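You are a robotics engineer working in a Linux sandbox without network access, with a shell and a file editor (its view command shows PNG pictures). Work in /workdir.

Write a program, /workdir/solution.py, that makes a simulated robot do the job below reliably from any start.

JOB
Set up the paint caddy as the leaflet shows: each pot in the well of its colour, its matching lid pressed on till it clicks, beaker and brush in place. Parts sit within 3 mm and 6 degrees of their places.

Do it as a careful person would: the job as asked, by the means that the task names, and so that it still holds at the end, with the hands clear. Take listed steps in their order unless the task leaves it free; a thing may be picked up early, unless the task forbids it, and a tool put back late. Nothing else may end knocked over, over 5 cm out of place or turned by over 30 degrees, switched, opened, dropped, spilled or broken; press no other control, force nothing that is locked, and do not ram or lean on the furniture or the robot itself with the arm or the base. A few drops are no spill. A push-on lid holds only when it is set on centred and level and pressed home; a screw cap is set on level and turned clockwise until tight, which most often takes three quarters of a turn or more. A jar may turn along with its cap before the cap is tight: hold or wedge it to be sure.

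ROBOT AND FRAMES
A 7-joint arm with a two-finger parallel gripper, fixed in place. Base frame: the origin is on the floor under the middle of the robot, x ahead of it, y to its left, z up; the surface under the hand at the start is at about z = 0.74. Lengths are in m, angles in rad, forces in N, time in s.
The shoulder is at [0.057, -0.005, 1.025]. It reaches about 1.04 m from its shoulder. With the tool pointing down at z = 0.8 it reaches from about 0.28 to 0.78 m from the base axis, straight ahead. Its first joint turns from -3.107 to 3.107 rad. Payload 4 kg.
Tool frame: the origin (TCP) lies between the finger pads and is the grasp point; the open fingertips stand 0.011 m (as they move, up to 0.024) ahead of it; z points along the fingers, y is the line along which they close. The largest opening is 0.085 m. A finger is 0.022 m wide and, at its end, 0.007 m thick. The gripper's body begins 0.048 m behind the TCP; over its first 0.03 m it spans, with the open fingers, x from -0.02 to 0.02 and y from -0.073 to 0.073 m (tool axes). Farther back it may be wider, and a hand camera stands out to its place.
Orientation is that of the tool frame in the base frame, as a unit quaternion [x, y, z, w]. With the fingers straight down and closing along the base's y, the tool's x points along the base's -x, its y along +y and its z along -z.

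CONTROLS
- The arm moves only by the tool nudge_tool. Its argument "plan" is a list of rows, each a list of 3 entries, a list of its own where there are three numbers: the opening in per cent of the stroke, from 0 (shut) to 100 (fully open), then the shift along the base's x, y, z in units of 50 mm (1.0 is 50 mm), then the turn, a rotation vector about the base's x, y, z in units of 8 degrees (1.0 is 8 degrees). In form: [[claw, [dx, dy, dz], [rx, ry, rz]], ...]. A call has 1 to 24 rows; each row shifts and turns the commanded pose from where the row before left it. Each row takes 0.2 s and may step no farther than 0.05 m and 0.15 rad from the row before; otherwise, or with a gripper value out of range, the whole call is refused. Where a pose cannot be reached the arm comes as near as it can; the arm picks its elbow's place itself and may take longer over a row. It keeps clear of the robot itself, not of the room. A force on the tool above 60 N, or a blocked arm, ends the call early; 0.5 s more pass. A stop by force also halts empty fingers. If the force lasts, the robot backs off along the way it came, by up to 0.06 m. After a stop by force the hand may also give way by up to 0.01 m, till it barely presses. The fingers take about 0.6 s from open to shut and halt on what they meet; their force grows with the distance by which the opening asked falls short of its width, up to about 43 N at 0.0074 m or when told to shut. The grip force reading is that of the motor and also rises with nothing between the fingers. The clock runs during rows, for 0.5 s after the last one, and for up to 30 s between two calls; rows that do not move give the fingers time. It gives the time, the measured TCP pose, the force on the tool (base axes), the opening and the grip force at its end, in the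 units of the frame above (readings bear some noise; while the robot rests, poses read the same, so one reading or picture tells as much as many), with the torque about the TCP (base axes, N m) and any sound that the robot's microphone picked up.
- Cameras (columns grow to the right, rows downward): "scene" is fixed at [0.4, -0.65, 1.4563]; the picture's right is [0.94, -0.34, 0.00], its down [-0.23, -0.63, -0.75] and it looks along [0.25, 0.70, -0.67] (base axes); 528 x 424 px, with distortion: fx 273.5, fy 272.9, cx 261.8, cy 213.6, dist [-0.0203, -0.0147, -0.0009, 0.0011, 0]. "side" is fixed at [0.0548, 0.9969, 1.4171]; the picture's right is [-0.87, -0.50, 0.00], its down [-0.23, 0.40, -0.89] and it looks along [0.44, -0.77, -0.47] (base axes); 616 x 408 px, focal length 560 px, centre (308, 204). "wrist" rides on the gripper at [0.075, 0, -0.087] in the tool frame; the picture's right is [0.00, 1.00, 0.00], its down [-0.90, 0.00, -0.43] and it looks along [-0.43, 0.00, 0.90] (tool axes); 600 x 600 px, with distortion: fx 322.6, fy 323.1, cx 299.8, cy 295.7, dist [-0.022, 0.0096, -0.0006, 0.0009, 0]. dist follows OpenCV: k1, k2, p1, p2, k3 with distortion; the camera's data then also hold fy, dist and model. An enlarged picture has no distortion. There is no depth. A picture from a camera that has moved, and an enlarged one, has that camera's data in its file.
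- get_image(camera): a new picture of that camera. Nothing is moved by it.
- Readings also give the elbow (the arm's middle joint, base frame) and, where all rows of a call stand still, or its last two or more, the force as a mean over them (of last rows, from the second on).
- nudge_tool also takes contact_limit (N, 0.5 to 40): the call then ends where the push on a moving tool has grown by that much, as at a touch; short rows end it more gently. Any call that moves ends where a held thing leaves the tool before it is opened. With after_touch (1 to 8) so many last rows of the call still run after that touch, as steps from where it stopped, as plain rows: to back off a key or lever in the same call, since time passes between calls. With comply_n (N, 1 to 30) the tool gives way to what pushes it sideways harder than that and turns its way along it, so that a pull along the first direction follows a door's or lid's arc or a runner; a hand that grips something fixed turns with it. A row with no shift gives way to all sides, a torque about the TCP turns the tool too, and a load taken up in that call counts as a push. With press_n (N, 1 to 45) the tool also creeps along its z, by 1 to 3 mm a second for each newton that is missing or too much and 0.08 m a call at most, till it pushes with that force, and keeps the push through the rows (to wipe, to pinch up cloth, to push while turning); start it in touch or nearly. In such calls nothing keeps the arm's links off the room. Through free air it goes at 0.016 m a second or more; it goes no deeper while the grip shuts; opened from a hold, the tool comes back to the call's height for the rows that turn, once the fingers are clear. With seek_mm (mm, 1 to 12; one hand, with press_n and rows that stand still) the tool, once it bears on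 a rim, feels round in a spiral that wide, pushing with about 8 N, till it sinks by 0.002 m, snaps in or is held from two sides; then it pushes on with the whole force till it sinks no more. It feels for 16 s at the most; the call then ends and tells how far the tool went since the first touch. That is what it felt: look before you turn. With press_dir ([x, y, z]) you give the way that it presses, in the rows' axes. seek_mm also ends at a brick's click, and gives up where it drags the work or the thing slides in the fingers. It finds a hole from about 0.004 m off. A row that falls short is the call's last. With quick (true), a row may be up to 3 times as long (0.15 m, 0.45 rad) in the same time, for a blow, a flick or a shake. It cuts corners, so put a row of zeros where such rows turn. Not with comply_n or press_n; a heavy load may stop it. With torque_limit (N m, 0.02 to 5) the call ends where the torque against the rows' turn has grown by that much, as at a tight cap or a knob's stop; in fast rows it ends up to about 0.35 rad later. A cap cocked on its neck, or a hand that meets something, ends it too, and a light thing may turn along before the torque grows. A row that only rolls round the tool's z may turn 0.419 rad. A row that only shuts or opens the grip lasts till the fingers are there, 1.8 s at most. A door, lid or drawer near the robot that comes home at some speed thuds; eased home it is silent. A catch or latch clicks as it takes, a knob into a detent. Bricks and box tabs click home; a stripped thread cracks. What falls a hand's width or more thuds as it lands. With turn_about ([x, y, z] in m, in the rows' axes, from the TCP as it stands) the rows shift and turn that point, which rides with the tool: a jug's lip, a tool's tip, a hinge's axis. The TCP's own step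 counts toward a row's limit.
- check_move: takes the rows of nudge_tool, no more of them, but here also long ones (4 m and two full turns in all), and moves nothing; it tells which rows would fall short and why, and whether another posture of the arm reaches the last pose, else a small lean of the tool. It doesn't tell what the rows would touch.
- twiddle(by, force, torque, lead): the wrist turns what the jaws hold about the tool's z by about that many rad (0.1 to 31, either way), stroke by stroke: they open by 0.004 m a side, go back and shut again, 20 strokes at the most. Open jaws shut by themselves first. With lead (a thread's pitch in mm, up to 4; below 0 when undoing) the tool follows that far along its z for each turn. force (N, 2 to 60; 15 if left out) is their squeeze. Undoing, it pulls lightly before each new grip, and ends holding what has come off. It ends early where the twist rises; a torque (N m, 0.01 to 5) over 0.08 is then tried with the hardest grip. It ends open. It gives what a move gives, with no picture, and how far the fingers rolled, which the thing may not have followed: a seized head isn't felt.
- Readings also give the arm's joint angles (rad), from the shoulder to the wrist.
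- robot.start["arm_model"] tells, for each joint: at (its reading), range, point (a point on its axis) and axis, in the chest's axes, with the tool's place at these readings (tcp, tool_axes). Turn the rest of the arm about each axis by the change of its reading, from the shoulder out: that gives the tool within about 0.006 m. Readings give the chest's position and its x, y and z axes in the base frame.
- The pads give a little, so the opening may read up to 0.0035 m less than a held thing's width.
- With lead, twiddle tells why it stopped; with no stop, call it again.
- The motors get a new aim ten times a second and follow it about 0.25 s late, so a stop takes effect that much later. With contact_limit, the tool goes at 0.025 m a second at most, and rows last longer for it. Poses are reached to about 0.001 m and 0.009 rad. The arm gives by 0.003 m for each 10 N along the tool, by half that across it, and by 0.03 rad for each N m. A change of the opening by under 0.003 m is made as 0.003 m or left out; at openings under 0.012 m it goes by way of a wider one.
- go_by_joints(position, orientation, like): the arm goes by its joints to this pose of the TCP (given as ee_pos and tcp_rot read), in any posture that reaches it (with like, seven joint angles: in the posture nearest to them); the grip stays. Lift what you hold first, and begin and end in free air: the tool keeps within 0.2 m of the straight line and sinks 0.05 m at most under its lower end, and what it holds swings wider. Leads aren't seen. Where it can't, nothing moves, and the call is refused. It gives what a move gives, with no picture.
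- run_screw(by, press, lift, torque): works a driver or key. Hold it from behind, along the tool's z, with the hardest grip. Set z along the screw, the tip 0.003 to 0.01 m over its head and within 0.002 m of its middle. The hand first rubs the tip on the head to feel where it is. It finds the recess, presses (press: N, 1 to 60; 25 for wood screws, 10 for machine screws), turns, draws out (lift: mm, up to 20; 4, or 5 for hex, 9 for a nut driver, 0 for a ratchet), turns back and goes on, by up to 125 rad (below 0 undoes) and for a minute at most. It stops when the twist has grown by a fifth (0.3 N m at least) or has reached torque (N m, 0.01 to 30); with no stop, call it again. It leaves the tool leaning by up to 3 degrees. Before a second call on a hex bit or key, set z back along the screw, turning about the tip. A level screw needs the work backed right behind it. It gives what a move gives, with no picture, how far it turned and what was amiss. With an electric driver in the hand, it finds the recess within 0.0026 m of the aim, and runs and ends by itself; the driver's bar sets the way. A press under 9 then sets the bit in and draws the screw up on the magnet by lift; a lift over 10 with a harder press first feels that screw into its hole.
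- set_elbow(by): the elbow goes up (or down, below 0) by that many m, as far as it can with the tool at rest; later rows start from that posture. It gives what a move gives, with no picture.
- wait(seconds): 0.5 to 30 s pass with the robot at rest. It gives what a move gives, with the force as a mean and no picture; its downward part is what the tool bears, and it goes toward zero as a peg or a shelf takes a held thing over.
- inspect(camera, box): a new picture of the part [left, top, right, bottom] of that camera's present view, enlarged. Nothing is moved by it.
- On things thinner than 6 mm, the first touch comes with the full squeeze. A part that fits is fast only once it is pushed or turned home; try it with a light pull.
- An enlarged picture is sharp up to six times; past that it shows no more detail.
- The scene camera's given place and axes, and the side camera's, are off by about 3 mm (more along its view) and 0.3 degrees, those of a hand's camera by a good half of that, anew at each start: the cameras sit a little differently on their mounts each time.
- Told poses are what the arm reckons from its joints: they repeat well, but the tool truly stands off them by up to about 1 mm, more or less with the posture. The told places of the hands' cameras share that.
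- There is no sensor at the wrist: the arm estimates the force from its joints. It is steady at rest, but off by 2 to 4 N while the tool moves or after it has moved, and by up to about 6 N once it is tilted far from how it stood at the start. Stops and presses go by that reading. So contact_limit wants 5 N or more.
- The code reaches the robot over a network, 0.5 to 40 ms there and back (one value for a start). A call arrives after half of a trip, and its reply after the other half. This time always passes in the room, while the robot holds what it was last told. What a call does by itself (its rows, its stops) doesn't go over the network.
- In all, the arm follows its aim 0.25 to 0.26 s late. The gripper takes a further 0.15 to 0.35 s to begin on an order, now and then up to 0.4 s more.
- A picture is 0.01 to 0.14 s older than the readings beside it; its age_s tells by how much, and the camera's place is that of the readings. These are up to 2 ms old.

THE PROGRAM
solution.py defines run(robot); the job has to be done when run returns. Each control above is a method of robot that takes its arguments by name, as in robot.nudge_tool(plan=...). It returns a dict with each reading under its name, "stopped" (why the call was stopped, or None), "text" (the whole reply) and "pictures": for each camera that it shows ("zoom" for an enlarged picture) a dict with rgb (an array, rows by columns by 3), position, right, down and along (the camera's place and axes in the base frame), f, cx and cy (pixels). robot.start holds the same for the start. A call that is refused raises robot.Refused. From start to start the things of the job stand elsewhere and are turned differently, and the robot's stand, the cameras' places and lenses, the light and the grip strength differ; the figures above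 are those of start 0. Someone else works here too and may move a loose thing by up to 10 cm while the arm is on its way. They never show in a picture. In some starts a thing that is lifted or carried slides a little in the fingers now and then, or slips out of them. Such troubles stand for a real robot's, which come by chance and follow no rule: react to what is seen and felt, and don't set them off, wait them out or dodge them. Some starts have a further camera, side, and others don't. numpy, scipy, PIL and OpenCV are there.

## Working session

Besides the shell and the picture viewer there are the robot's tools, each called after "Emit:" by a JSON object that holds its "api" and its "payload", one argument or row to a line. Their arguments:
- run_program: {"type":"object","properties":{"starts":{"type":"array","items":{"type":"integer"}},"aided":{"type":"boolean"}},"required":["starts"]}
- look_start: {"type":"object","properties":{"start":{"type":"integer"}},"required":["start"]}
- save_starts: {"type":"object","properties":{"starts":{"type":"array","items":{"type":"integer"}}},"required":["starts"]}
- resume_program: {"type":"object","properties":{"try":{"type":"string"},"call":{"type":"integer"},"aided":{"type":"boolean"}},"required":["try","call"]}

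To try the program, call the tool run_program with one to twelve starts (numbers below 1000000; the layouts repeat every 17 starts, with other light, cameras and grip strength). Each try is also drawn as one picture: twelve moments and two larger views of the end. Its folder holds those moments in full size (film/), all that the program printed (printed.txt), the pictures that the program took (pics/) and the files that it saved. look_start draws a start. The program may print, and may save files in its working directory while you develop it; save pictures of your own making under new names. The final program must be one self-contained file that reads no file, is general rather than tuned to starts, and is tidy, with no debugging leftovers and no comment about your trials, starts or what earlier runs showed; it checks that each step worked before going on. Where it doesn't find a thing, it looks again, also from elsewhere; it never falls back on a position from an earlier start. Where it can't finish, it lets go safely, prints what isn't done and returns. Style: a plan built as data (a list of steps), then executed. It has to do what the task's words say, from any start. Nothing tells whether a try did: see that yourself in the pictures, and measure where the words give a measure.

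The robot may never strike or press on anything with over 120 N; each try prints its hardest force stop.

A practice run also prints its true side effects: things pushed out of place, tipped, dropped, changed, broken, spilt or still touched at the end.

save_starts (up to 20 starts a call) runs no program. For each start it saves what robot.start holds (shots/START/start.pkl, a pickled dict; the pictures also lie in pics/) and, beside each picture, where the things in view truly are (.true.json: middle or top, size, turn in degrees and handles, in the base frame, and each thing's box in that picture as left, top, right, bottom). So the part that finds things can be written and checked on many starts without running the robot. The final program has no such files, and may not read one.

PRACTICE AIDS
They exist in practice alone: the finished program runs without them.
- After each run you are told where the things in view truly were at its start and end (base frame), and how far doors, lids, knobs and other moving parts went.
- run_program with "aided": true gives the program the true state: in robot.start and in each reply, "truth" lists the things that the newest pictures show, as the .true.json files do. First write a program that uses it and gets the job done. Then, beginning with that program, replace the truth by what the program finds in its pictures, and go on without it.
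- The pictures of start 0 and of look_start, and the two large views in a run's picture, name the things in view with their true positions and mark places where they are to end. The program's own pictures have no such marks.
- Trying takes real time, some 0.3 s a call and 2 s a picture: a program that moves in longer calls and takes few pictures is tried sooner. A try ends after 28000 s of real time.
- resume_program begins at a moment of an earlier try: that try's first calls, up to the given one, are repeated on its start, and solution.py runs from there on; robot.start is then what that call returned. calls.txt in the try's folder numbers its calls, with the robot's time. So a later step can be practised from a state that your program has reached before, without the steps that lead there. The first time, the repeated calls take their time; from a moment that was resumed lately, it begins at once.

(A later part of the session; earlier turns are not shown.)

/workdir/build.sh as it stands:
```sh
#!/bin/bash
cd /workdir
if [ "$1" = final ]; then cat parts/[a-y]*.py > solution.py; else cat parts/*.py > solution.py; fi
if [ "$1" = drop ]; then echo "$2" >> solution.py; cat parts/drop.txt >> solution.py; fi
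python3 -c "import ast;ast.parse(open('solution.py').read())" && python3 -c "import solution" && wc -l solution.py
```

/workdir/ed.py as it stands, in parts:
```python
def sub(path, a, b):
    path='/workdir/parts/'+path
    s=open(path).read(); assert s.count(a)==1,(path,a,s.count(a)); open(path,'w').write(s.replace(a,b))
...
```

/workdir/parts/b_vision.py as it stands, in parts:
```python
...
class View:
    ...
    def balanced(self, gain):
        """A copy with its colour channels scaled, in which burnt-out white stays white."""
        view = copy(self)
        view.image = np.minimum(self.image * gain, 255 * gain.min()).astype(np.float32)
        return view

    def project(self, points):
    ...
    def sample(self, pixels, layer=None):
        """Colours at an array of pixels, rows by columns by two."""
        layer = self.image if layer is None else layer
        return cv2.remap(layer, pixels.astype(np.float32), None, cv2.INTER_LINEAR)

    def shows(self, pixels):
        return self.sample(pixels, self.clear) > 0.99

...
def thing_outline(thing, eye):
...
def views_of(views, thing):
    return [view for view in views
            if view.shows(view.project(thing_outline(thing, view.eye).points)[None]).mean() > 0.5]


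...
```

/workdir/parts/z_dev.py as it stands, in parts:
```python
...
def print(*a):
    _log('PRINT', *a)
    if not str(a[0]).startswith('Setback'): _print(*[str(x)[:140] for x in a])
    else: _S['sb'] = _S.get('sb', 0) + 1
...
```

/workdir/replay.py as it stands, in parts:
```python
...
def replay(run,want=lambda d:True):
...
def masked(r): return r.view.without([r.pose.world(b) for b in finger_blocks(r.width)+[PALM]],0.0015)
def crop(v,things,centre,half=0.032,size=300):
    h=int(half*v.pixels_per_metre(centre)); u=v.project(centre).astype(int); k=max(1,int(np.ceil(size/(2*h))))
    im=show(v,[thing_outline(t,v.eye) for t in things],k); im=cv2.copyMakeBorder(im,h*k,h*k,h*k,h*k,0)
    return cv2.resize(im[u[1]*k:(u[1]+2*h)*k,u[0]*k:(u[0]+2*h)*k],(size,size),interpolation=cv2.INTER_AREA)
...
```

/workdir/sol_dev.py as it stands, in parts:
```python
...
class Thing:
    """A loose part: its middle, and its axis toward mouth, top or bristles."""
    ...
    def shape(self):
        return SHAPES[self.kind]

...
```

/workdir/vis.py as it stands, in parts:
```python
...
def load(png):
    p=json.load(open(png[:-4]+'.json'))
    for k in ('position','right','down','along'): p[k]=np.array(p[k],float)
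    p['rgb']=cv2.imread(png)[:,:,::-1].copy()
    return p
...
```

```bash
cd /workdir && cat parts/d_scene.py
```

```text
# --------------------------------------------------------------------------
# What is known of the table, and poses that fit in with it
# --------------------------------------------------------------------------

HOVER = 0.085
SPARE = 0.014
SEAT_PITCH, MOST_PITCH = (-0.5, 0.7), np.array([-0.78, 1.0])
WHOLE_TABLE = (-0.2, -0.95), (1.0, 0.95)


class Scene:
    """The caddy, the leaflet, and the parts: loose ones in base axes, placed ones in the caddy's."""

    def __init__(self):
        self.caddy = None
        self.sheet = None
        self.loose = {}
        self.placed = {}
        self.last_seen = {}
        self.table_spots = []

    def lose(self, name, point):
        self.loose.pop(name, None)
        self.placed.pop(name, None)
        self.last_seen[name] = np.array([*point[:2], TABLE + 0.015])

    def things(self, but=""):
        placed = {name: self.caddy.carried(thing) for name, thing in self.placed.items()}
        return [thing for name, thing in {**self.loose, **placed}.items() if name != but]

    def caddy_distance(self, points):
        local = self.caddy.local(points)
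        boxes = [((0, 0), CADDY_HALF, CADDY_TOP)] + [(place, (0.004, 0.011), CRADLE_TOP) for place in CRADLES]
        return np.min([gap(*(np.abs(local[:, :2] - place) - half).T, local[:, 2] - top)
                       for place, half, top in boxes], 0)

    def sheet_distance(self, points):
        if self.sheet is None:
            return np.ones(len(points))
        back, side, height = (self.sheet.local(points) - TABLE * UP).T
        face = (height * SHEET_LEAN - back * SHEET_HEIGHT) / np.hypot(SHEET_LEAN, SHEET_HEIGHT)
        return gap(face, back - STAND_DEPTH, np.abs(side) - SHEET_WIDTH / 2, height - SHEET_HEIGHT) - 0.012

    def clearances(self, points, but=""):
        """The least distance of the points from each obstacle."""
        middle = points.mean(0)
        near = [thing for thing in self.things(but) if norm((thing.centre - middle)[:2]) < 0.25]
        solids = [self.caddy_distance, self.sheet_distance] + [thing.distance for thing in near]
        return np.array([distance(points).min() for distance in solids] + [points[:, 2].min() - TABLE])

    def carry_height(self):
        """A height at which anything passes over all that stands on the table."""
        tops = [thing.centre[2] + thing.half_height for thing in self.things()]
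        return max([TABLE + SHAPES["beaker"].length] + tops) + 0.016

    def caddy_blocks(self):
        body = corners(*np.outer(CADDY_HALF, (-1, 1)), (TABLE, CADDY_TOP))
        return [self.caddy.world(body)] + [self.caddy.carried(thing).hull() for thing in self.placed.values()]

    def update(self, views, plan, parts, least=FAIR):
        """Note where the views show any of these parts on the table."""
        hidden = self.caddy_blocks()
        for kind in ("beaker", "pot", "brush", "lid"):
            views, hidden = [view.without(hidden) for view in views], []
            wanted = [part for part in parts if part.kind == kind]
            found = [thing for thing in (find_things(views, plan, kind) if wanted else [])
                     if self.sheet_distance(thing.centre[None])[0] > -0.005]
            if not found:
                continue
            merits = np.array([[merit(thing, part.paint) for thing in found] for part in wanted])
            for row, column in zip(*linear_sum_assignment(np.maximum(merits, least), maximize=True)):
                thing = replace(found[column], paint=wanted[row].paint)
                if merits[row, column] > least and self.believable(thing, views):
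                    self.loose[thing.name] = thing
                    hidden.append(thing.hull())

    def believable(self, thing, views):
        """A part counts as moved only if the sighting is clear or its old place is in view."""
        old = self.loose.get(thing.name)
        return old is None or merit(thing, thing.paint) > CLEAR or bool(views_of(views, old))

    def update_fallen(self, views, plan, part):
        """Note where the views show a part that may lie anyhow."""
        uncovered = [thing.hull() for thing in self.things() if merit(examine(views, thing), thing.paint) > CLEAR]
        for thing in find_fallen([view.without(uncovered, 0.0005) for view in views], plan, part):
            if self.could_rest(thing):
                self.loose[thing.name] = thing
                return

    def could_rest(self, thing):
        """Whether a part in this pose is inside nothing else, and borne by something."""
        on_table = abs(thing.bottom - TABLE) < 0.001 and (thing.plumb or abs(thing.axis[2]) < 0.01)
        return (thing.bottom > TABLE - 0.004 and self.clearances(thing.centre[None], thing.name).min() > -0.003
                and (on_table or self.clearances(thing.hull(), thing.name)[:-1].min() < 0.006))

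    def roomy_spots(self, name):
        """The places on the table with the most room round them, within easy reach."""
        def worth(spot):
            room = self.clearances(spot[None], name)[:-1].min()
            return min(room, 0.14) - 0.3 * abs(norm((spot - SHOULDER)[:2]) - 0.5)

        return sorted(self.table_spots, key=worth, reverse=True)[:6]


def grip_pose(thing, yaw, pitch, roll=0.0):
    """The pose that has a part between the pads, with the fingertips just clear of what is under it."""
    pose = Pose(thing.centre, yaw, pitch, roll)
    span = pose.relative(thing).span()
    on_edge = np.array([-0.008 * np.sin(pitch), 0, fingertip(span)])
    depth = thing.grip - (PAD_HALF - abs(on_edge[0])) * abs(np.sin(pitch)) - (span / 2 + 0.011) * abs(np.sin(roll))
    return pose.shifted(-pose.rotation @ (on_edge + Pose(thing.centre, yaw, pitch).rotation.T @ UP * depth))


def by_ends(held):
    return abs(held.axis @ Y) > 0.7


def resting_pitch(held):
    """The hand's pitch at which a held part stands upright, or lies level if it can't or mustn't stand."""
    forward, _, down = held.axis
    if by_ends(held):
        return 0.0
    return np.arctan(down / forward) if held.kind == "brush" else np.arctan2(forward, -down)


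def seat_pose(held, goal, yaw):
    """The pose that puts a held part, given in tool axes, at its goal.

    The yaw counts only for a part that is to stand; the brush sets its own.
    """
    pitch = resting_pitch(held)
    if not goal.plumb:
        yaw = heading(goal.axis) - heading(Pose(goal.centre, 0.0, pitch).rotation @ held.axis)
    pose = Pose(goal.centre, yaw, pitch)
    return pose.shifted(-pose.rotation @ held.centre)


def strain(scene, pose, thing):
    """How awkward it is to take or leave a part in this pose; infinite if it can't be done."""
    way = [pose, pose.back(0.03), pose.back(HOVER), pose.raised(0.03), pose.raised(HOVER + 0.015)]
    reach = min(station.reach for station in way)
    if reach < 0:
        return np.inf
    hand = hand_points(round(pose.relative(thing).span() + SPARE, 3))
    room = scene.clearances(np.vstack([station.world(hand) for station in way]), thing.name)
    if room.min() < 0.0005:
        return np.inf
    straight_wrist = max(0, 1 - pose.posture[1] / 0.9)
    return (12 * np.sum(np.maximum(0, 1 - room / 0.016)**2) + 4 * max(0, 1 - reach / 0.05)**2 + 6 * straight_wrist**2
            + 0.3 * pose.twist**2 + 3 * pose.pitch**2 + 4 * abs(pose.pitch) + 20 * abs(pose.roll))


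def least_strain(scene, poses, thing):
    return min(((strain(scene, pose, thing), pose) for pose in poses), key=lambda pair: pair[0])


def free_yaws(point):
    return heading(point - SHOULDER) + np.radians(np.arange(-135, 136, 15))


def best_seat(scene, held, goal):
    """The strain and pose for seating a held part; the strain is infinite if it needs another grip."""
    if by_ends(held) or not SEAT_PITCH[0] < resting_pitch(held) < SEAT_PITCH[1]:
        return np.inf, None
    yaws = free_yaws(goal.centre) if goal.plumb else [0.0]
    return least_strain(scene, [seat_pose(held, goal, yaw) for yaw in yaws], goal)


def best_rest(scene, held, goal):
    """The strain, the pose and the part for setting it down on the table, as near upright as may be."""
    options = []
    for spot in scene.roomy_spots(held.name):
        for share in (1.0, 0.8, 0.6):
            pitch = np.clip(resting_pitch(held), *share * MOST_PITCH)
            for yaw in free_yaws(spot)[::2]:
                pose = Pose(spot, yaw, pitch)
                part = replace(pose.carried(held), centre=spot).on(TABLE)
                pose = pose.shifted(part.centre - pose.world(held.centre))
                if scene.clearances(np.vstack([part.hull(), part.centre]), part.name)[:-1].min() > 0.015:
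                    cost = strain(scene, pose, part) + 30 * abs(pitch - resting_pitch(held))
                    options.append((cost + awkward_lie(part, goal), pose, part))
    return min(options, key=lambda option: option[0], default=(np.inf, None, None))


def awkward_lie(part, goal):
    """A cost for a lying part's heading: best is as at its goal, or else not away from the robot."""
    own, wanted = (wrap(heading(thing.axis) - heading(thing.centre - SHOULDER)) for thing in (part, goal))
    if goal.plumb:
        return 10 * norm(part.axis[:2]) * max(0.0, np.cos(own))
    return 3 * abs(abs(own) - abs(wanted))


def grip_choices(scene, thing):
    """Yield (strain, pose) of the best grip for each way the part can sit in the hand."""
    pitches = [0, 7, 14, -7, 21, -14, 28, 35, -25]
    if thing.kind != "brush" and thing.axis[2] < 0.98:
        pitches += [-33, -42, 45, 55]
    for pitch in np.radians(pitches):
        if thing.plumb:
            yield least_strain(scene, [grip_pose(thing, yaw, pitch) for yaw in free_yaws(thing.centre)], thing)
            continue
        for end in (heading(thing.axis), heading(-thing.axis)):
            options = []
            for skew in (0.0, -0.2, 0.2) + (-0.4, 0.4) * (thing.kind != "lid"):
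                rolls = (0.0,) if skew else (0.0, -0.08, 0.08, -0.16, 0.16)
                cost, pose = least_strain(scene, [grip_pose(thing, end + skew, pitch, r) for r in rolls], thing)
                options.append((cost + 15 * abs(skew), pose))
            yield min(options, key=lambda pair: pair[0])
            if thing.kind != "brush" and abs(thing.axis[2]) < 0.3:
                yield least_strain(scene, [grip_pose(thing, end + np.pi / 2, pitch)], thing)


def gripped(pose, thing):
    """A part in tool axes, once the closing pads have centred and squared it."""
    held = pose.relative(thing)
    return replace(held, centre=held.centre * [1, 0, 1], axis=unit(held.axis * (Y if by_ends(held) else X + UP)))


def best_grip(scene, thing, goal):
    """The easiest grip from which the goal is in reach, or else the one that best rights the part."""
    best, choice = np.inf, None
    for cost, pose in grip_choices(scene, thing):
        if cost < best:
            held = gripped(pose, thing)
            pitch = resting_pitch(held)
            tilt_left = 2.0 if by_ends(held) else abs(pitch - np.clip(pitch, *MOST_PITCH))
            cost += min(best_seat(scene, held, goal)[0], 200 + 60 * tilt_left)
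        if cost < best:
            best, choice = cost, pose
    if choice is None:
        raise Setback(f"there is no way to grip the {thing.name}")
    return choice


def viewpoint(scene, target, distance, twist=0.0, pitch=0.15):
    """A pose in reach from which the camera has the target in sight, above the fingers."""
    pose = Pose(target, heading(target - SHOULDER) + twist, pitch)
    pose = pose.shifted(-pose.rotation @ (CAMERA + distance * np.array([-0.2, 0, 0.98])))
    easy = Pose.of_polar(0.48, *pose.polar[1:])
    for option in swing(pose, easy, np.linspace(0, 1, 21)):
        if option.reach > 0.01 and scene.sheet_distance(option.world(hand_points(STROKE))).min() > 0.02:
            return option
    return easy
```

```bash
cd /workdir && cat parts/e_job.py
```

```text
# --------------------------------------------------------------------------
# The job
# --------------------------------------------------------------------------

@dataclass
class Step:
    """Put one part at its goal, given in the caddy's axes; needs names a part that must be in place."""
    goal: Thing
    needs: str = ""

    @property
    def name(self):
        return self.goal.name


def make_plan(paints):
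    """The leaflet's order: pots, then lids, each back row first; then beaker and brush."""
    def standing(kind, place, floor, paint=""):
        return Thing(kind, np.array([*place, floor + SHAPES[kind].length / 2]), paint=paint)

    wells = list(zip(WELLS, paints))
    return ([Step(standing("pot", well, CADDY_TOP - WELL_DEPTH, paint)) for well, paint in wells]
            + [Step(standing("lid", well, LID_SEAT, paint), f"{paint} pot") for well, paint in wells]
            + [Step(standing("beaker", RECESS, CADDY_TOP - RECESS_DEPTH)),
               Step(Thing("brush", np.array([*np.mean(CRADLES, 0), BRUSH_REST]), X))])


class Job:
    """Carries out steps with the arm, and keeps the scene up to date."""

    def __init__(self, robot):
        self.arm = Arm(robot)
        self.scene = Scene()
        self.plan = []
        self.held = None
        self.clicked = set()

    # Getting about ---------------------------------------------------------

    def travel(self, target):
        """Go to a pose: up, across above everything and round the leaflet, then down."""
        arm, scene = self.arm, self.scene
        load = hand_points(STROKE) if self.held is None else np.vstack([hand_points(STROKE), self.held.hull()])

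        def lack(pose):
            return max(0.0, scene.carry_height() - pose.world(load)[:, 2].min())

        def room(inset):
            poses = swing(start, stop, np.linspace(0.1, 0.9, 9), inset)
            return min(0.03, *(min(scene.sheet_distance(p.world(load)).min(), 3 * p.reach) for p in poses))

        start, stop = arm.pose.raised(lack(arm.pose)), target.raised(lack(target))
        sag = max(map(lack, swing(start, stop, np.linspace(0, 1, 7))))
        start, stop = start.raised(sag), stop.raised(sag)
        if start.position[2] > arm.pose.position[2] + 0.004:
            arm.move(start)
        arm.move(stop, inset=max((0.0, 0.04, 0.08, -0.04, 0.13, 0.2), key=room))
        if stop.position[2] > target.position[2] + 0.001:
            arm.move(target)

    def untangle(self):
        """Bring the arm back into its plain posture, high over the table."""
        pose = self.arm.pose
        with suppress(Setback):
            self.travel(Pose.of_polar(0.48, pose.bearing, 1.05, pose.twist, pose.pitch / 2))
        self.arm.unwind(Pose.of_polar(0.46, pose.bearing, 1.08, 0.0, 0.1))

    def look(self):
        """A picture with the hand, and what it holds, masked."""
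        view = self.arm.past_hand(self.arm.look())
        return view if self.held is None else view.without([self.arm.pose.world(self.held.hull())])

    def look_at(self, target, distance, twist=0.0):
        pitch = 0.15 if self.held is None else np.clip(self.arm.pose.pitch, -0.2, 0.4)
        self.travel(viewpoint(self.scene, target, distance, twist, pitch))
        return self.look()

    def look_round(self, target, again):
        """Three pictures of a place from different sides, and from other sides for each value of again."""
        outward = heading(target - SHOULDER)
        return [self.look_at(target - 0.09 * level(outward + side), 0.25, 0.6 * side)
                for side in ((-1.25, 0.0, 1.25), (2.1, 0.5, -2.1))[again]]

    # Finding things --------------------------------------------------------

    def fan(self, again):
        """Pictures of the whole table, from other places for each value of again."""
        radius, height, pitch = ((0.52, 1.13, 0.36), (0.44, 1.08, 0.2), (0.60, 1.13, 0.5))[again % 3]
        bearings = np.radians(np.arange(-75, 76, 30) if again == 0 else np.arange(-100, 101, 25))
        views = []
        for bearing in bearings[::-1] if self.arm.pose.bearing > 0 else bearings:
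            pose = Pose.of_polar(radius, bearing, height, 0.0, pitch)
            if self.scene.caddy is not None:
                self.travel(pose)
            elif views:
                self.arm.move(pose)
            else:
                self.arm.unwind(pose)
            views.append(self.look())
        return views

    def survey(self):
        """Find the caddy, the leaflet and the parts, and build the plan."""
        arm, scene = self.arm, self.scene
        arm.grip(STROKE)
        for again in range(4):
            views = self.fan(again)
            caddy = find_caddy(views, Plan(*WHOLE_TABLE))
            if caddy is None or caddy.score < 0.3:
                continue
            gain = white_balance(views, caddy)
            arm.colour_gain = arm.colour_gain * gain
            views = [view.balanced(gain) for view in views]
            scene.caddy, scene.sheet = caddy, find_sheet(views) or scene.sheet
            paints = self.calibrate()
            if paints:
                self.plan = make_plan(paints)
                views = [view.corrected(arm.mount_error) for view in views]
                scene.update(views, Plan(*WHOLE_TABLE), self.wanted(), FAINT)
                scene.table_spots = [(a.centre + b.centre) / 2 * [1, 1, 0] + (TABLE + 0.02) * UP
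                                     for a, b in combinations_with_replacement(scene.loose.values(), 2)]
                return
        raise Setback("the caddy can't be found")

    def calibrate(self):
        """Learn how the camera sits from three views of the caddy. Returns the wells' paints, or None."""
        scene, views, caddies = self.scene, [], []
        for twist in (-1.3, 0.0, 1.3):
            views.append(self.look_at(scene.caddy.world(CADDY_TOP * UP), 0.25, twist))
            if not self.track_caddy(views[-1]):
                return None
            caddies.append(scene.caddy)
        error, discord = fit_mount(views, caddies)
        if discord > 2:
            return None
        self.arm.mount_error = self.arm.mount_error + error
        views = [view.corrected(error) for view in views]
        scene.caddy = fit_caddy(views, scene.caddy)
        return read_rings(views, scene.caddy)

    def track_caddy(self, view):
        """Measure the caddy anew. Returns False if the picture doesn't show it."""
        scene = self.scene
        caddy = fit_caddy([view.without(scene.caddy_blocks()[1:])], scene.caddy)
        if caddy.score < 0.55:
            found = find_caddy([view], Plan.around(scene.caddy.position, 0.3))
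            if found is not None:
                hidden = [found.carried(thing).hull() for thing in scene.placed.values()]
                caddy = fit_caddy([view.without(hidden)], found)
        if caddy.score >= 0.55:
            scene.caddy = caddy
        return caddy.score >= 0.55

    def seek_caddy(self):
        for twist in (0.0, 1.0, -1.0):
            if self.track_caddy(self.look_at(self.scene.caddy.world(CADDY_TOP * UP), 0.33, twist)):
                return
        raise Setback("the caddy is out of sight")

    def wanted(self):
        """The parts that are neither in place nor in the hand."""
        return [step.goal for step in self.plan
                if step.name not in self.scene.placed and (self.held is None or step.name != self.held.name)]

    def sight(self, thing):
        """Look at a part and its neighbours from here. Returns the part, or None if it has gone."""
        scene, view = self.scene, self.look()
        seen = examine([view], thing)
        if merit(seen, thing.paint) > FAIR:
            scene.loose[thing.name] = seen
            others = [part for part in self.wanted() if part.name != thing.name]
            scene.update([view.without([seen.hull()])], Plan.around(thing.centre, 0.13), others)
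        else:
            scene.lose(thing.name, thing.centre)
            scene.update([view], Plan.around(thing.centre, 0.18), self.wanted())
        return scene.loose.get(thing.name)

    def search(self, part):
        """Look for a part round where it was last seen, then all over the table."""
        scene, last_seen = self.scene, self.scene.last_seen.get(part.name)
        self.arm.grip(STROKE)
        for again in range(2 if last_seen is None else 0, 4):
            if again < 2:
                views, plan = self.look_round(last_seen, again), Plan.around(last_seen, 0.25)
            else:
                views, plan = self.fan(again - 1), Plan(*WHOLE_TABLE)
            scene.update(views, plan, self.wanted())
            if part.name not in scene.loose:
                scene.update_fallen(views, plan, part)
            if part.name not in scene.loose and again == 3:
                scene.update(views, plan, [part], FAINT)
            if part.name in scene.loose:
                return
        raise NotFound(f"the {part.name} can't be found")

    # Picking ---------------------------------------------------------------

    def approach(self, step):
        """Bring the open fingers just over a part. Returns the part and the pose that grips it."""
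        arm, scene = self.arm, self.scene
        for _ in range(4):
            if step.name not in scene.loose:
                break
            thing = scene.loose[step.name]
            grip = best_grip(scene, thing, scene.caddy.carried(step.goal))
            planned = strain(scene, grip, thing)
            span = grip.relative(thing).span()
            arm.claw = 100 * (span + SPARE) / STROKE
            self.travel(grip.back(HOVER))
            for looks in range(4):
                seen = self.sight(thing)
                if seen is None or norm(seen.centre - thing.centre) > 0.012 or seen.axis @ thing.axis < 0.98:
                    break
                steady = looks > 0 and norm(seen.centre - thing.centre) < 0.003
                swivel = 0.0 if thing.plumb else wrap(heading(seen.axis) - heading(thing.axis))
                thing, grip = seen, grip_pose(seen, grip.yaw + swivel, grip.pitch, grip.roll)
                if strain(scene, grip, thing) > planned + 4:
                    break
                if steady:
                    return thing, grip
                depth = fingertip(span) - grip.local(thing.hull())[:, 2].min()
                arm.move(grip.back(min(depth + 0.014, 0.055)))
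        raise Setback(f"the {step.name} isn't where it was seen")

    def pick(self, step):
        arm = self.arm
        thing, grip = self.approach(step)
        arm.feel(grip, pace=0.005)
        if norm(arm.pose.position - grip.position) > 0.0035:
            arm.move(grip.back(HOVER))
            self.scene.lose(step.name, thing.centre)
            raise Setback(f"the fingers stopped short of the {step.name}")
        arm.grip(0.0)
        self.held = gripped(arm.pose, thing)
        self.scene.lose(step.name, thing.centre)
        if abs(arm.width - self.held.span()) > 0.004:
            self.let_go()
            raise Setback(f"the fingers missed the {step.name}")

    def let_go(self):
        """Open round the held part and draw back to where the camera sees it."""
        span, self.held = self.held.span(), None
        self.arm.grip(max(span, self.arm.width) + SPARE - 0.003)
        self.arm.move(self.arm.pose.back(HOVER))

    # Placing ---------------------------------------------------------------

    def measure_held(self, view):
        """See how the part sits in the fingers now, since it may have slid."""
        seen = fit_held(view, self.arm.pose, self.held)
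        if seen.score < 0.35 or self.arm.width < seen.span() / 2:
            raise Setback(f"the {seen.name} doesn't show in the fingers")
        self.held = seen

    def line_up(self, step):
        """Bring the held part just over its place. Returns the pose that seats it."""
        arm, scene = self.arm, self.scene
        goal = step.goal
        if step.needs:
            goal = replace(goal, centre=np.array([*scene.placed[step.needs].centre[:2], goal.centre[2]]))
        seat = None
        for _ in range(8):
            if seat is None:
                cost, seat = best_seat(scene, self.held, scene.caddy.carried(goal))
                if np.isinf(cost):
                    return None
                self.travel(seat.raised(max(0.04, scene.carry_height() - goal.bottom)))
            view = arm.look()
            self.measure_held(view)
            if not self.track_caddy(arm.past_hand(view).without([arm.pose.world(self.held.hull())])):
                self.seek_caddy()
                seat = None
                continue
            old, seat = seat, seat_pose(self.held, scene.caddy.carried(goal), seat.yaw)
            ready = seat.raised(goal.shape.entry + 0.007)
            if norm(seat.position - old.position) > 0.02:
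                seat = None
            elif norm(ready.position - arm.pose.position) < 0.0035:
                return seat
            elif norm((ready.position - arm.pose.position)[:2]) > 0.004:
                arm.move(ready.at_height(max(ready.position[2], arm.pose.position[2])), ready)
            else:
                arm.move(ready)
        raise Setback(f"the {step.name} can't be lined up")

    def lower(self, seat, entry):
        """Lower a part into its place, mending the aim on the way. Returns how far short it stopped."""
        arm, touches = self.arm, 0
        for height in (entry + 0.004, entry + 0.001, entry - 0.005, -0.002, -0.002):
            stop = seat.raised(height).shifted((arm.pose.position - seat.position) * [0.45, 0.45, 0])
            touches += arm.feel(stop, limit=7.0, pace=0.002 if height > 0 else 0.003)
            short = arm.pose.position[2] - seat.position[2]
            if arm.clicked or touches == 2 or short < (0.004 if touches else 0.001):
                break
        return short

    def press(self, most):
        """Push straight down in short steps till a lid clicks, then ease off. Returns whether it did."""
        arm = self.arm
        aim, rest = arm.pose, arm.push
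        arm.clicked = False
        while not arm.clicked and arm.push - rest < most and aim.position[2] - arm.pose.position[2] < 0.005:
            shift, spin = arm.pose.step_to(aim)
            if arm.send([(0.7 * shift * [1, 1, 0] - 0.003 * UP, 0.7 * spin)]):
                break
        for _ in range(4):
            if arm.push - rest > 3:
                shift, spin = arm.pose.step_to(aim)
                arm.send([((shift * [1, 1, 0] + (arm.push - rest) / 1800 * UP) / 2, spin / 2)] * 2)
        return arm.clicked

    def press_with_fingertips(self, step):
        """Press a lid that sits on its pot with the shut fingers, till it clicks."""
        arm, scene = self.arm, self.scene
        lid = scene.caddy.carried(scene.placed[step.name])
        top = lid.centre + lid.half_height * UP
        poses = [Pose(top, yaw, pitch).back(fingertip(0.0)) for pitch in (0.0, 0.15, -0.15, 0.3)
                 for yaw in free_yaws(top)]
        pose = least_strain(scene, poses, lid)[1]
        arm.grip(0.0)
        self.travel(pose.raised(0.012))
        arm.clicked = False
        if not arm.feel(pose.raised(0.005), limit=6.0, pace=0.002):
            arm.feel(pose.raised(-0.003), limit=6.0, pace=0.0008)
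        if arm.clicked or self.press(32.0):
            self.clicked.add(step.name)
        arm.move(pose.back(HOVER))
        arm.grip(STROKE)
        if not self.check(step, self.look()):
            raise Setback(f"the {step.name} isn't seen in its place")
        if step.name not in self.clicked:
            raise Setback(f"the {step.name} didn't click")

    def put_aside(self, step):
        """Set the held part down on the table, so that it can be gripped anew."""
        scene = self.scene
        cost, pose, part = best_rest(scene, self.held, scene.caddy.carried(step.goal))
        if np.isinf(cost):
            raise Setback(f"there is no room to set the {step.name} down")
        self.travel(pose.raised(0.025))
        self.arm.feel(pose.raised(-0.005), limit=7.0, pace=0.003)
        if abs(pose.pitch - resting_pitch(self.held)) < 0.01:
            scene.loose[step.name] = part
        else:
            scene.lose(step.name, part.centre)
        self.let_go()

    def place(self, step):
        arm = self.arm
        seat = self.line_up(step)
        if seat is None:
            self.put_aside(step)
            raise Setback(f"the {step.name} needs another grip")
        arm.clicked = False
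        if self.lower(seat, step.goal.shape.entry) > step.goal.shape.play and not arm.clicked:
            arm.move(seat.raised(step.goal.shape.entry + 0.02))
            raise Setback(f"the {step.name} caught on an edge")
        if step.needs and (arm.clicked or self.press(26.0)):
            self.clicked.add(step.name)
        self.scene.loose[step.name] = self.scene.caddy.carried(step.goal)
        self.let_go()
        if not self.check(step, self.look()):
            raise Setback(f"the {step.name} isn't seen in its place")

    def check(self, step, *views):
        """See whether any of the views shows a part in its place, and file it as placed or as lost."""
        scene = self.scene
        for view in views:
            self.track_caddy(view.without([scene.caddy.carried(step.goal).hull()]))
            goal = scene.caddy.carried(step.goal)
            seen = examine([view], goal, reaches=(0.003, 0.002, 0.001))
            if (merit(seen, goal.paint) > 0.3 and norm(seen.centre - goal.centre) < 0.0025
                    and angle_between(seen.axis, goal.axis) < np.radians(4)):
                scene.loose.pop(step.name, None)
                scene.placed[step.name] = scene.caddy.relative(seen)
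                return True
        scene.lose(step.name, goal.centre)
        return False

    # Steps -----------------------------------------------------------------

    def done(self, step):
        return step.name in self.scene.placed and (not step.needs or step.name in self.clicked)

    def advance(self, step):
        """Take a step on from wherever it stands."""
        scene = self.scene
        if self.held is None and step.name not in scene.placed:
            if step.name not in scene.loose and not self.is_home(step):
                self.search(step.goal)
            if not self.is_home(step):
                self.clicked.discard(step.name)
                self.pick(step)
        if self.held is not None:
            self.place(step)
        if not self.done(step):
            self.press_with_fingertips(step)

    def is_home(self, step):
        """Whether a part that was last seen at its place proves to be in it."""
        scene = self.scene
        goal, thing = scene.caddy.carried(step.goal), scene.loose.get(step.name)
        where = scene.last_seen.get(step.name) if thing is None else thing.centre
        if step.name not in scene.placed and where is not None and norm((where - goal.centre)[:2]) < 0.008:
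            if not self.check(step, *[self.look_at(goal.centre, 0.2, twist) for twist in (0.0, 1.0)]) and thing:
                scene.loose[step.name] = thing
        return step.name in scene.placed

    def carry_out(self, step):
        """Do one step, with fresh attempts after setbacks."""
        failures_in_hand = 0
        for _ in range(8):
            try:
                if self.arm.tangled:
                    self.untangle()
                if failures_in_hand >= 2:
                    failures_in_hand = 0
                    self.put_aside(step)
                self.advance(step)
                return
            except (Setback, self.arm.robot.Refused) as setback:
                print(f"Setback: {setback}")
                self.check_grip()
                failures_in_hand = 0 if self.held is None else failures_in_hand + 1
                if isinstance(setback, NotFound):
                    return
        if self.held is not None:
            self.put_aside(step)

    def check_grip(self):
        """Feel whether the held part is still there; if not, it will lie somewhere under the hand."""
        if self.held is not None:
            self.arm.wait(3)
            if self.arm.width < self.held.span() / 2:
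                self.scene.lose(self.held.name, self.arm.pose.position)
                self.held = None

    def review(self):
        """Look the caddy over, and strike off the parts that are no longer in their places."""
        scene = self.scene
        self.arm.grip(STROKE)
        self.seek_caddy()
        views = [self.look_at(scene.caddy.world(CADDY_TOP * UP), 0.22, twist) for twist in (-1.0, 1.0)]
        covered = {step.needs for step in self.plan if step.name in scene.placed}
        for step in self.plan:
            if step.name in scene.placed and step.name not in covered:
                self.check(step, *views)

    def work(self):
        """Build the plan and run it, and once more for whatever the review finds amiss."""
        self.survey()
        for _ in range(2):
            for step in self.plan:
                if not self.done(step) and (not step.needs or step.needs in self.scene.placed):
                    self.carry_out(step)
            self.review()
            if all(map(self.done, self.plan)):
                return

    def stand_clear(self):
        """Set down anything that is still held, and lift the hand away."""
        arm = self.arm
        if self.held is not None:
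            arm.feel(arm.pose.raised(TABLE - arm.pose.carried(self.held).bottom), limit=7.0)
            self.let_go()
        arm.move(arm.pose.at_height(max(1.0, arm.pose.position[2])))


def run(robot):
    job = Job(robot)
    for stage in (job.work, job.stand_clear):
        try:
            stage()
        except (Setback, robot.Refused) as setback:
            print(f"Setback: {setback}")
    undone = [step.name for step in job.plan if not job.done(step)] if job.plan else ["the whole job"]
    print("Not done: " + ", ".join(undone) if undone else "The caddy is set up.")
```

```bash
cd /workdir && cat parts/z_dev.py parts/drop.txt ed.py t22.py mkfall.py
```

```text
# ---- dev logging ----
import time as _time, json as _json, traceback as _tb
np.set_printoptions(precision=1, suppress=True, linewidth=200)
_LOG = []
_S = {'n': 0, 't': 0.0, 'truth': {}}
def _log(*a):
    with open('log.txt', 'a') as f:
        f.write(f"[{_S['n']:3d} {_S['t']:6.1f}] " + ' '.join(str(x) for x in a) + '\n')
class _Proxy:
    def __init__(s, r):
        s._r = r; s.start = r.start; s.Refused = r.Refused
    def __getattr__(s, name):
        f = getattr(s._r, name)
        def call(**kw):
            _S['n'] += 1
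            try:
                r = f(**kw)
            except s._r.Refused as e:
                _log('REFUSED', name, e); raise
            for t in r.get('truth') or []:
                _S['truth'][t['name']] = t
            if 'ee_pos' in r:
                _S['t'] = r.get('time', 0)
                _log(' ', name[:5], len(kw.get('plan', [])), 'G' if 'contact_limit' in kw else '', 'p', 1000 * np.array(r['ee_pos']), 'F', np.array(r['contact_force']),
                     f"w {1000*r['gripper_width']:.1f} g {r['gripper_force']:.0f}", 'q', np.array(r['joint angles']), r.get('heard') or '', ('STOP ' + r['stopped'][:110]) if r['stopped'] else '')
            return r
        return call
def _wrap(owner, name, after=None, before=None):
    f = owner[name] if isinstance(owner, dict) else getattr(owner, name)
    def g(*a, **k):
        if before: before(*a, **k)
        r = f(*a, **k)
        if after: after(r, *a, **k)
        return r
    if isinstance(owner, dict): owner[name] = g
    else: setattr(owner, name, g)
def _th(t):
    return 'None' if t is None else f"{t.name} c {1000*t.centre} ax {np.degrees(t.axis)} sc {t.score:.2f}" + ('' if t.colour is None else f" merit {merit(t, t.paint):.2f}")
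def _po(p):
    return 'None' if p is None else f"{1000*p.position} tw {np.degrees(p.twist):.0f} pi {np.degrees(p.pitch):.1f} ro {np.degrees(p.roll):.1f} reach {1000*p.reach:.0f}"
def _cad(c):
    return f"{1000*c.position} yaw {np.degrees(c.yaw):.2f} sc {c.score:.2f}"
import pickle as _pickle
def _dump(r, arm):
    j = _S.get('job')
    with open('looks.pkl', 'ab') as f:
        d = lambda t: None if t is None else dict(vars(t))
        fr = lambda c: None if c is None else (c.x, c.y, c.yaw, c.lift)
        _pickle.dump(dict(n=_S['n'], eye=r.eye, axes=r.axes, pose=(arm.pose.position, arm.pose.yaw, arm.pose.pitch, arm.pose.roll), width=arm.width, step=_S.get('step'),
            caller=[f.name for f in _tb.extract_stack() if f.name in ('sight', 'line_up', 'place', 'pick', 'search', 'survey', 'review', 'is_home', 'press_with_fingertips')],
            held=d(j.held), gain=arm.colour_gain, caddy=fr(j.scene.caddy), sheet=fr(j.scene.sheet), loose={k: d(t) for k, t in j.scene.loose.items()}, placed={k: d(t) for k, t in j.scene.placed.items()}), f)
_wrap(Arm, 'look', after=_dump)
_wrap(Job, 'survey', before=lambda j: _S.update(job=j))
_wrap(Job, 'carry_out', before=lambda j, s: _S.update(step=s.name))
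_wrap(Job, 'carry_out', before=lambda j, s: _log('=== STEP', s.name))
_wrap(Job, 'sight', after=lambda r, j, t: _log('sight', _th(r)))
_wrap(Job, 'measure_held', after=lambda r, j, v: _log('held ', _th(j.held)), before=lambda j, v: _log('held0', _th(j.held)))
_wrap(Job, 'track_caddy', after=lambda r, j, v: _log('caddy', r, _cad(j.scene.caddy)))
_wrap(Job, 'line_up', after=lambda r, j, s: _log('seat', _po(r)))
_wrap(Job, 'approach', after=lambda r, j, s: _log('grip', _po(r[1])))
_wrap(Job, 'lower', after=lambda r, *a: _log('lower short', round(1000 * r, 1)))
_wrap(Job, 'press', after=lambda r, *a: _log('press', r))
_wrap(Job, 'check', after=lambda r, j, s, *a: _log('check', r, s.name, (1000 * (j.scene.placed[s.name].centre - s.goal.centre), round(float(j.scene.placed[s.name].score), 2)) if s.name in j.scene.placed else ''))
_wrap(Job, 'survey', after=lambda r, j: _log('survey', 1000 * j.arm.mount_error, 'sheet', j.scene.sheet, '\n   ' + '\n   '.join(_th(t) for t in j.scene.loose.values())))
_wrap(Job, 'search', before=lambda j, p: _log('SEARCH', p.name, j.scene.last_seen.get(p.name)), after=lambda r, j, p: _log('FOUND', _th(j.scene.loose[p.name])))
_wrap(globals(), 'find_fallen', after=lambda r, v, pl, p: _log('fallen', len(r), *['\n      ' + _th(t) + ' rest %d' % _S['job'].scene.could_rest(t) for k, t in enumerate(r) if all(norm(t.centre - u.centre) > 0.002 or t.axis @ u.axis < 0.98 for u in r[:k])][:5]))
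_wrap(globals(), 'best_rest', after=lambda r, *a: _log('rest', round(float(r[0]), 1), _po(r[1]), _th(r[2])))
_wrap(Job, 'untangle', before=lambda j: _log('UNTANGLE'))
_wrap(Job, 'put_aside', before=lambda j, *a: _log('ASIDE'))
_wrap(globals(), 'fit_mount', after=lambda r, *a: _log('mount', 1000 * r[0], round(r[1], 2)))
_wrap(globals(), 'best_grip', after=lambda r, sc, t, g: _log('best_grip', _po(r), 'strain', round(float(strain(sc, r, t)), 1)))
_wrap(globals(), 'best_seat', after=lambda r, *a: None)
_print = print
def print(*a):
    _log('PRINT', *a)
    if not str(a[0]).startswith('Setback'): _print(*[str(x)[:140] for x in a])
    else: _S['sb'] = _S.get('sb', 0) + 1
_run = run
def run(robot):
    t0 = _time.time()
    try:
        _run(_Proxy(robot))
    except Exception:
        _log(_tb.format_exc()); _print(_tb.format_exc()[-600:])
    _print(f"setbacks {_S.get('sb', 0)} calls {_S['n']} robot time {_S['t']:.0f} real {_time.time()-t0:.0f}")

_rng = np.random.default_rng(SEED)
_dropped = set()
_place = Job.place
def _drop_place(j, step):
    if step.name not in _dropped:
        _dropped.add(step.name)
        _rng = np.random.default_rng([SEED, len(_dropped), int(1e4 * abs(j.scene.caddy.y))])
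        if _rng.random() < CHANCE[step.goal.kind]:
            a, c = j.arm, j.scene.caddy
            start, goal = a.pose.position, c.world(step.goal.centre)
            share = _rng.uniform(0, 1) ** 1.3
            p = start + share * (goal - start)
            pitch = a.pose.pitch + (_rng.uniform(0.3, 1.0) if _rng.random() < TILT else 0)
            pose = Pose(p, heading(p - SHOULDER), min(pitch, 1.0)).at_height(0.865)
            if pose.reach < 0.01 or j.scene.sheet_distance(pose.world(hand_points(STROKE))).min() < 0.01:
                pose = replace(a.pose, position=pose.position) if share < 0.1 else Pose(pose.position, heading(p - SHOULDER), 0.2)
            j.travel(pose)
            _log('DROP', step.name, _po(a.pose))
            a.claw = 100.0
            d = unit((goal - start) * [1, 1, 0]) * 0.012 * (share > 0.15)
            a.send([(d, np.zeros(3))] * 3)
            a.grip(0.0)
            raise Setback('dev drop')
    return _place(j, step)
Job.place = _drop_place
def sub(path, a, b):
    path='/workdir/parts/'+path
    s=open(path).read(); assert s.count(a)==1,(path,a,s.count(a)); open(path,'w').write(s.replace(a,b))
def between(path, a, z, b):
    """replace from the start of a up to (not incl.) z"""
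    path='/workdir/parts/'+path
    s=open(path).read(); assert s.count(a)==1,(path,a,s.count(a)); i=s.index(a); j=len(s) if z is None else s.index(z,i+1); open(path,'w').write(s[:i]+b+s[j:])
A,B,C,D,E='a_model.py','b_vision.py','c_arm.py','d_scene.py','e_job.py'
from replay import *
from multiprocessing import Pool
def one(c):
    run,ns,g,t=c; t=Thing(**t); rs=list(replay(run,lambda d:d['n'] in ns).values()); vs=[masked(r).balanced(g) for r in rs]; sc=rs[0].scene; sc.loose.pop(t.name,None); plan=Plan.around(t.centre+[0.03,0.02,0],0.25)
    un=[u.hull() for u in sc.things() if merit(examine(vs,u),u.paint)>CLEAR]; Gs=fallen_guesses([v.without(un,0.0005) for v in vs],plan,t)
    rank=[k for k,u in enumerate(Gs) if norm(u.centre-t.centre)<0.012]; t0=time.time()
    sc.update_fallen(vs,plan,t); f=sc.loose.get(t.name)
    return f"{t.name[:4]}{t.kind[0]} r{rank[:1]} "+('MISS' if f is None else '%.0fmm %.0f° m%.2f'%(1000*norm(f.centre-t.centre),np.degrees(angle_between(f.axis,t.axis)),merit(f,f.paint)))+' %.0fs'%(time.time()-t0)
if __name__=='__main__': print(' | '.join(Pool(2).map(one,pickle.load(open('fall.pkl','rb')))))
from replay import *
C=[]
for run in sys.argv[1:]:
    A=replay(run,lambda d:d['caller'][-1:] in (['sight'],['search'])); ns=sorted(A); g=getattr(A[ns[0]],'gain',None); g=gain_of(run) if g is None else g; log=open(run+'/log.txt').read(); done=[]
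    for m in re.finditer(r'\[ *(\d+) +[\d.]+\] FOUND (?:(\w+) )?(pot|lid|beaker|brush) c \[(.*?)\] ax \[(.*?)\].*merit (\S+)',log):
        n=int(m.group(1)); t=Thing(m.group(3),vec(m.group(4))/1000,unit(vec(m.group(5))),m.group(2) or '')
        if float(m.group(6))<0.43 or any(norm(t.centre-d)<0.01 for d in done) or n==523: continue
        done.append(t.centre); k=ns.index(n); C.append((run,ns[k-2:k+1],g,dict(vars(t))))
if 'runs/017_start6' in sys.argv:
    run='runs/017_start6'; ns=sorted(replay(run,lambda d:216<d['n']<236 and d['caller'][-1:]==['search']))
    for s in (ns[:3],ns[3:6]): C.append((run,s,gain_of(run),dict(vars(Thing('lid',np.array([0.465,-0.3845,0.792]),unit(np.array([.88,.48,0])),'turmeric')))))
pickle.dump(C,open('fall.pkl','wb')); print(len(C))
```

```bash
cd /workdir && cat > /tmp/e13.py <<'EOF'
from ed import *
sub(B, """        layer = self.image if layer is None else layer
        return cv2.remap(layer, pixels.astype(np.float32), None, cv2.INTER_LINEAR)
""", """        layer = self.image if layer is None else layer
        if pixels.size == 0:
            return np.zeros(pixels.shape[:2] + layer.shape[2:], np.float32)
        return cv2.remap(layer, pixels.astype(np.float32), None, cv2.INTER_LINEAR)
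""")
sub(B, """    return [view for view in views
            if view.shows(view.project(thing_outline(thing, view.eye).points)[None]).mean() > 0.5]
""", """    \"\"\"The views that show most of a part's outline.\"\"\"
    shown = [view.shows(view.project(thing_outline(thing, view.eye).points)[None]) for view in views]
    return [view for view, points in zip(views, shown) if points.sum() > points.size / 2]
""")
EOF
PYTHONPATH=. python3 /tmp/e13.py && ./build.sh && export OMP_NUM_THREADS=1 && time python3 t22.py
```

```text
1903 solution.py
turmp r[0] 0mm 0° m0.71 6s | turmp r[0] 0mm 0° m0.75 7s | paprp r[0] 1mm 2° m0.68 6s | cinnp r[0] 0mm 0° m0.48 7s | spinp r[0] 0mm 0° m0.62 6s | beetp r[] MISS 1s | turml r[0] 0mm 0° m0.62 6s | paprl r[0] 1mm 169° m0.75 4s | cinnl r[0] 0mm 0° m0.69 6s | charl r[0] 0mm 1° m0.62 5s | beakb r[4] MISS 4s | brusb r[0] 0mm 0° m0.70 8s | spinp r[0] 0mm 0° m0.67 6s | spinp r[0] 0mm 0° m0.74 5s | beetp r[] MISS 0s | spinl r[0] MISS 5s | turmp r[0] 0mm 3° m0.64 6s | turmp r[0] 0mm 0° m0.75 7s | paprp r[0] 0mm 0° m0.87 6s | cinnl r[0] 0mm 0° m0.68 6s | beetl r[0] 0mm 0° m0.67 5s | charl r[0] 2mm 6° m0.71 3s | beakb r[1] MISS 4s | brusb r[0] 0mm 0° m0.73 7s | spinl r[] MISS 0s | spinl r[0] 1mm 180° m0.82 4s | turml r[0] 1mm 178° m0.58 5s | turml r[0] 2mm 4° m0.49 5s
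real	1m39.655s
user	2m54.417s
sys	0m4.845s
```

```bash
cd /workdir && cat replay.py && python3 - <<'EOF'
import pickle, numpy as np
C=pickle.load(open('fall.pkl','rb'))
for i in (5,10,14,15,22,24,25,26,27):
    run,ns,g,t=C[i]; print(i,run,ns,t['paint'],t['kind'],np.round(1000*t['centre']),np.round(t['axis'],2))
EOF
```

```text
from dev import *
import re, pickle
vec=lambda s:np.array([float(x) for x in s.split()])
class Rec: pass
def old_replay(run):
    log=open(run+'/log.txt').read()
    ns=[int(l.split()[0]) for l in open(run+'/calls.txt') if 'get_image' in l]
    out={}
    for n,f in zip(ns,sorted(glob.glob(run+'/pics/*_wrist.png'))[1:]):
        r=Rec(); r.n=n; r.file=f; p=load(f); R=turn(np.array([0.4,-0.9,-3.3])/1000)@camera_pose(p)[1]@CAMERA_AXES.T
        r.pose=Pose.of({'ee_pos':vec(re.findall(r'\[ *%d [^\n]* p \[(.*?)\]'%(n-1),log)[0])/1000,'tcp_rot':Rotation.from_matrix(R).as_quat()}); r.view=View(p,r.pose)
        r.width=float(re.findall(r'\[ *%d [^\n]* w ([0-9.]+)'%(n-1),log)[0])/1000
        r.held=r.seen=None
        for m in re.finditer(r'\[ *%d +[0-9.]+\] (held0|sight) (?:(\w+) )?(pot|lid|beaker|brush) c \[(.*?)\] ax \[(.*?)\]'%n,log):
            t=Thing(m.group(3),vec(m.group(4))/1000,unit(vec(m.group(5))),m.group(2) or '')
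            setattr(r,'held' if m.group(1)=='held0' else 'seen',t)
        out[n]=r
    return out
def replay(run,want=lambda d:True):
    f=open(run+'/looks.pkl','rb'); out={}
    for png in sorted(glob.glob(run+'/pics/*_wrist.png'),key=lambda f:int(os.path.basename(f).split('_')[0]))[1:]:
        try: d=pickle.load(f)
        except EOFError: break
        if not want(d): continue
        r=Rec(); r.__dict__.update(d); r.file=png; r.view=told_view(load(png)); r.view.eye,r.view.axes=d['eye'],d['axes']; r.pose=Pose(*d['pose'])
        T=lambda t:None if t is None else Thing(**t)
        r.held=T(d['held']); r.scene=Scene(); r.scene.caddy=d['caddy'] and Frame(*d['caddy']); r.scene.sheet=d['sheet'] and Frame(*d['sheet'])
        r.scene.loose={k:T(t) for k,t in d['loose'].items()}; r.scene.placed={k:T(t) for k,t in d['placed'].items()}
        out[r.n]=r
    return out
def masked(r): return r.view.without([r.pose.world(b) for b in finger_blocks(r.width)+[PALM]],0.0015)
def crop(v,things,centre,half=0.032,size=300):
    h=int(half*v.pixels_per_metre(centre)); u=v.project(centre).astype(int); k=max(1,int(np.ceil(size/(2*h))))
    im=show(v,[thing_outline(t,v.eye) for t in things],k); im=cv2.copyMakeBorder(im,h*k,h*k,h*k,h*k,0)
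    return cv2.resize(im[u[1]*k:(u[1]+2*h)*k,u[0]*k:(u[0]+2*h)*k],(size,size),interpolation=cv2.INTER_AREA)
def gain_of(run):
    fan=[masked(r) for r in replay(run,lambda d:d['caller'][-1:]==['survey']).values()]
    c=next(r.scene.caddy for r in replay(run,lambda d:d['caller'][-1:]==['sight'] and d['n']<40).values())
    return white_balance(fan[:6],c)
5 runs/017_start0 [509, 511, 513] beetroot pot [ 741. -271.  771.] [ 0.51 -0.53 -0.68]
10 runs/017_start0 [1125, 1127, 1129]  beaker [762. -85. 765.] [1. 0. 0.]
14 runs/017_start0 [1348, 1350, 1352] beetroot pot [349. 302. 759.] [ 0.42 -0.91  0.  ]
15 runs/017_start0 [1784, 1786, 1788] spinach lid [ 716. -123.  747.] [0. 0. 1.]
22 runs/017_start6 [693, 695, 697]  beaker [ 374. -674.  765.] [-0.89 -0.45  0.  ]
24 runs/017_start6 [1242, 1244, 1246] spinach lid [ 554. -308.  794.] [0.93 0.12 0.34]
25 runs/017_start6 [1266, 1268, 1270] spinach lid [ 329. -485.  747.] [0. 0. 1.]
26 runs/017_start6 [222, 224, 226] turmeric lid [ 465. -384.  792.] [0.88 0.48 0.  ]
27 runs/017_start6 [228, 230, 232] turmeric lid [ 465. -384.  792.] [0.88 0.48 0.  ]
```

```bash
cd /workdir && cat > t23.py <<'EOF'
from replay import *
C=pickle.load(open('fall.pkl','rb'))
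rows=[]
for i in map(int,sys.argv[1:]):
    run,ns,g,t=C[i]; t=Thing(**t); rs=list(replay(run,lambda d:d['n'] in ns).values()); vs=[masked(r).balanced(g) for r in rs]
    ims=[]
    for v in vs:
        u=v.project(t.centre)
        ims.append(crop(v,[t],t.centre,0.06,260) if (u>0).all() and (u<600).all() else np.zeros((260,260,3),np.uint8))
    rows.append(np.hstack(ims))
while len(rows)%2: rows.append(np.zeros_like(rows[0]))
cv2.imwrite('/tmp/m.png',np.vstack([np.hstack(rows[k:k+2]) for k in range(0,len(rows),2)]))
EOF
python3 t23.py 5 10 14 15 22 24
```

```text
(no output)
```

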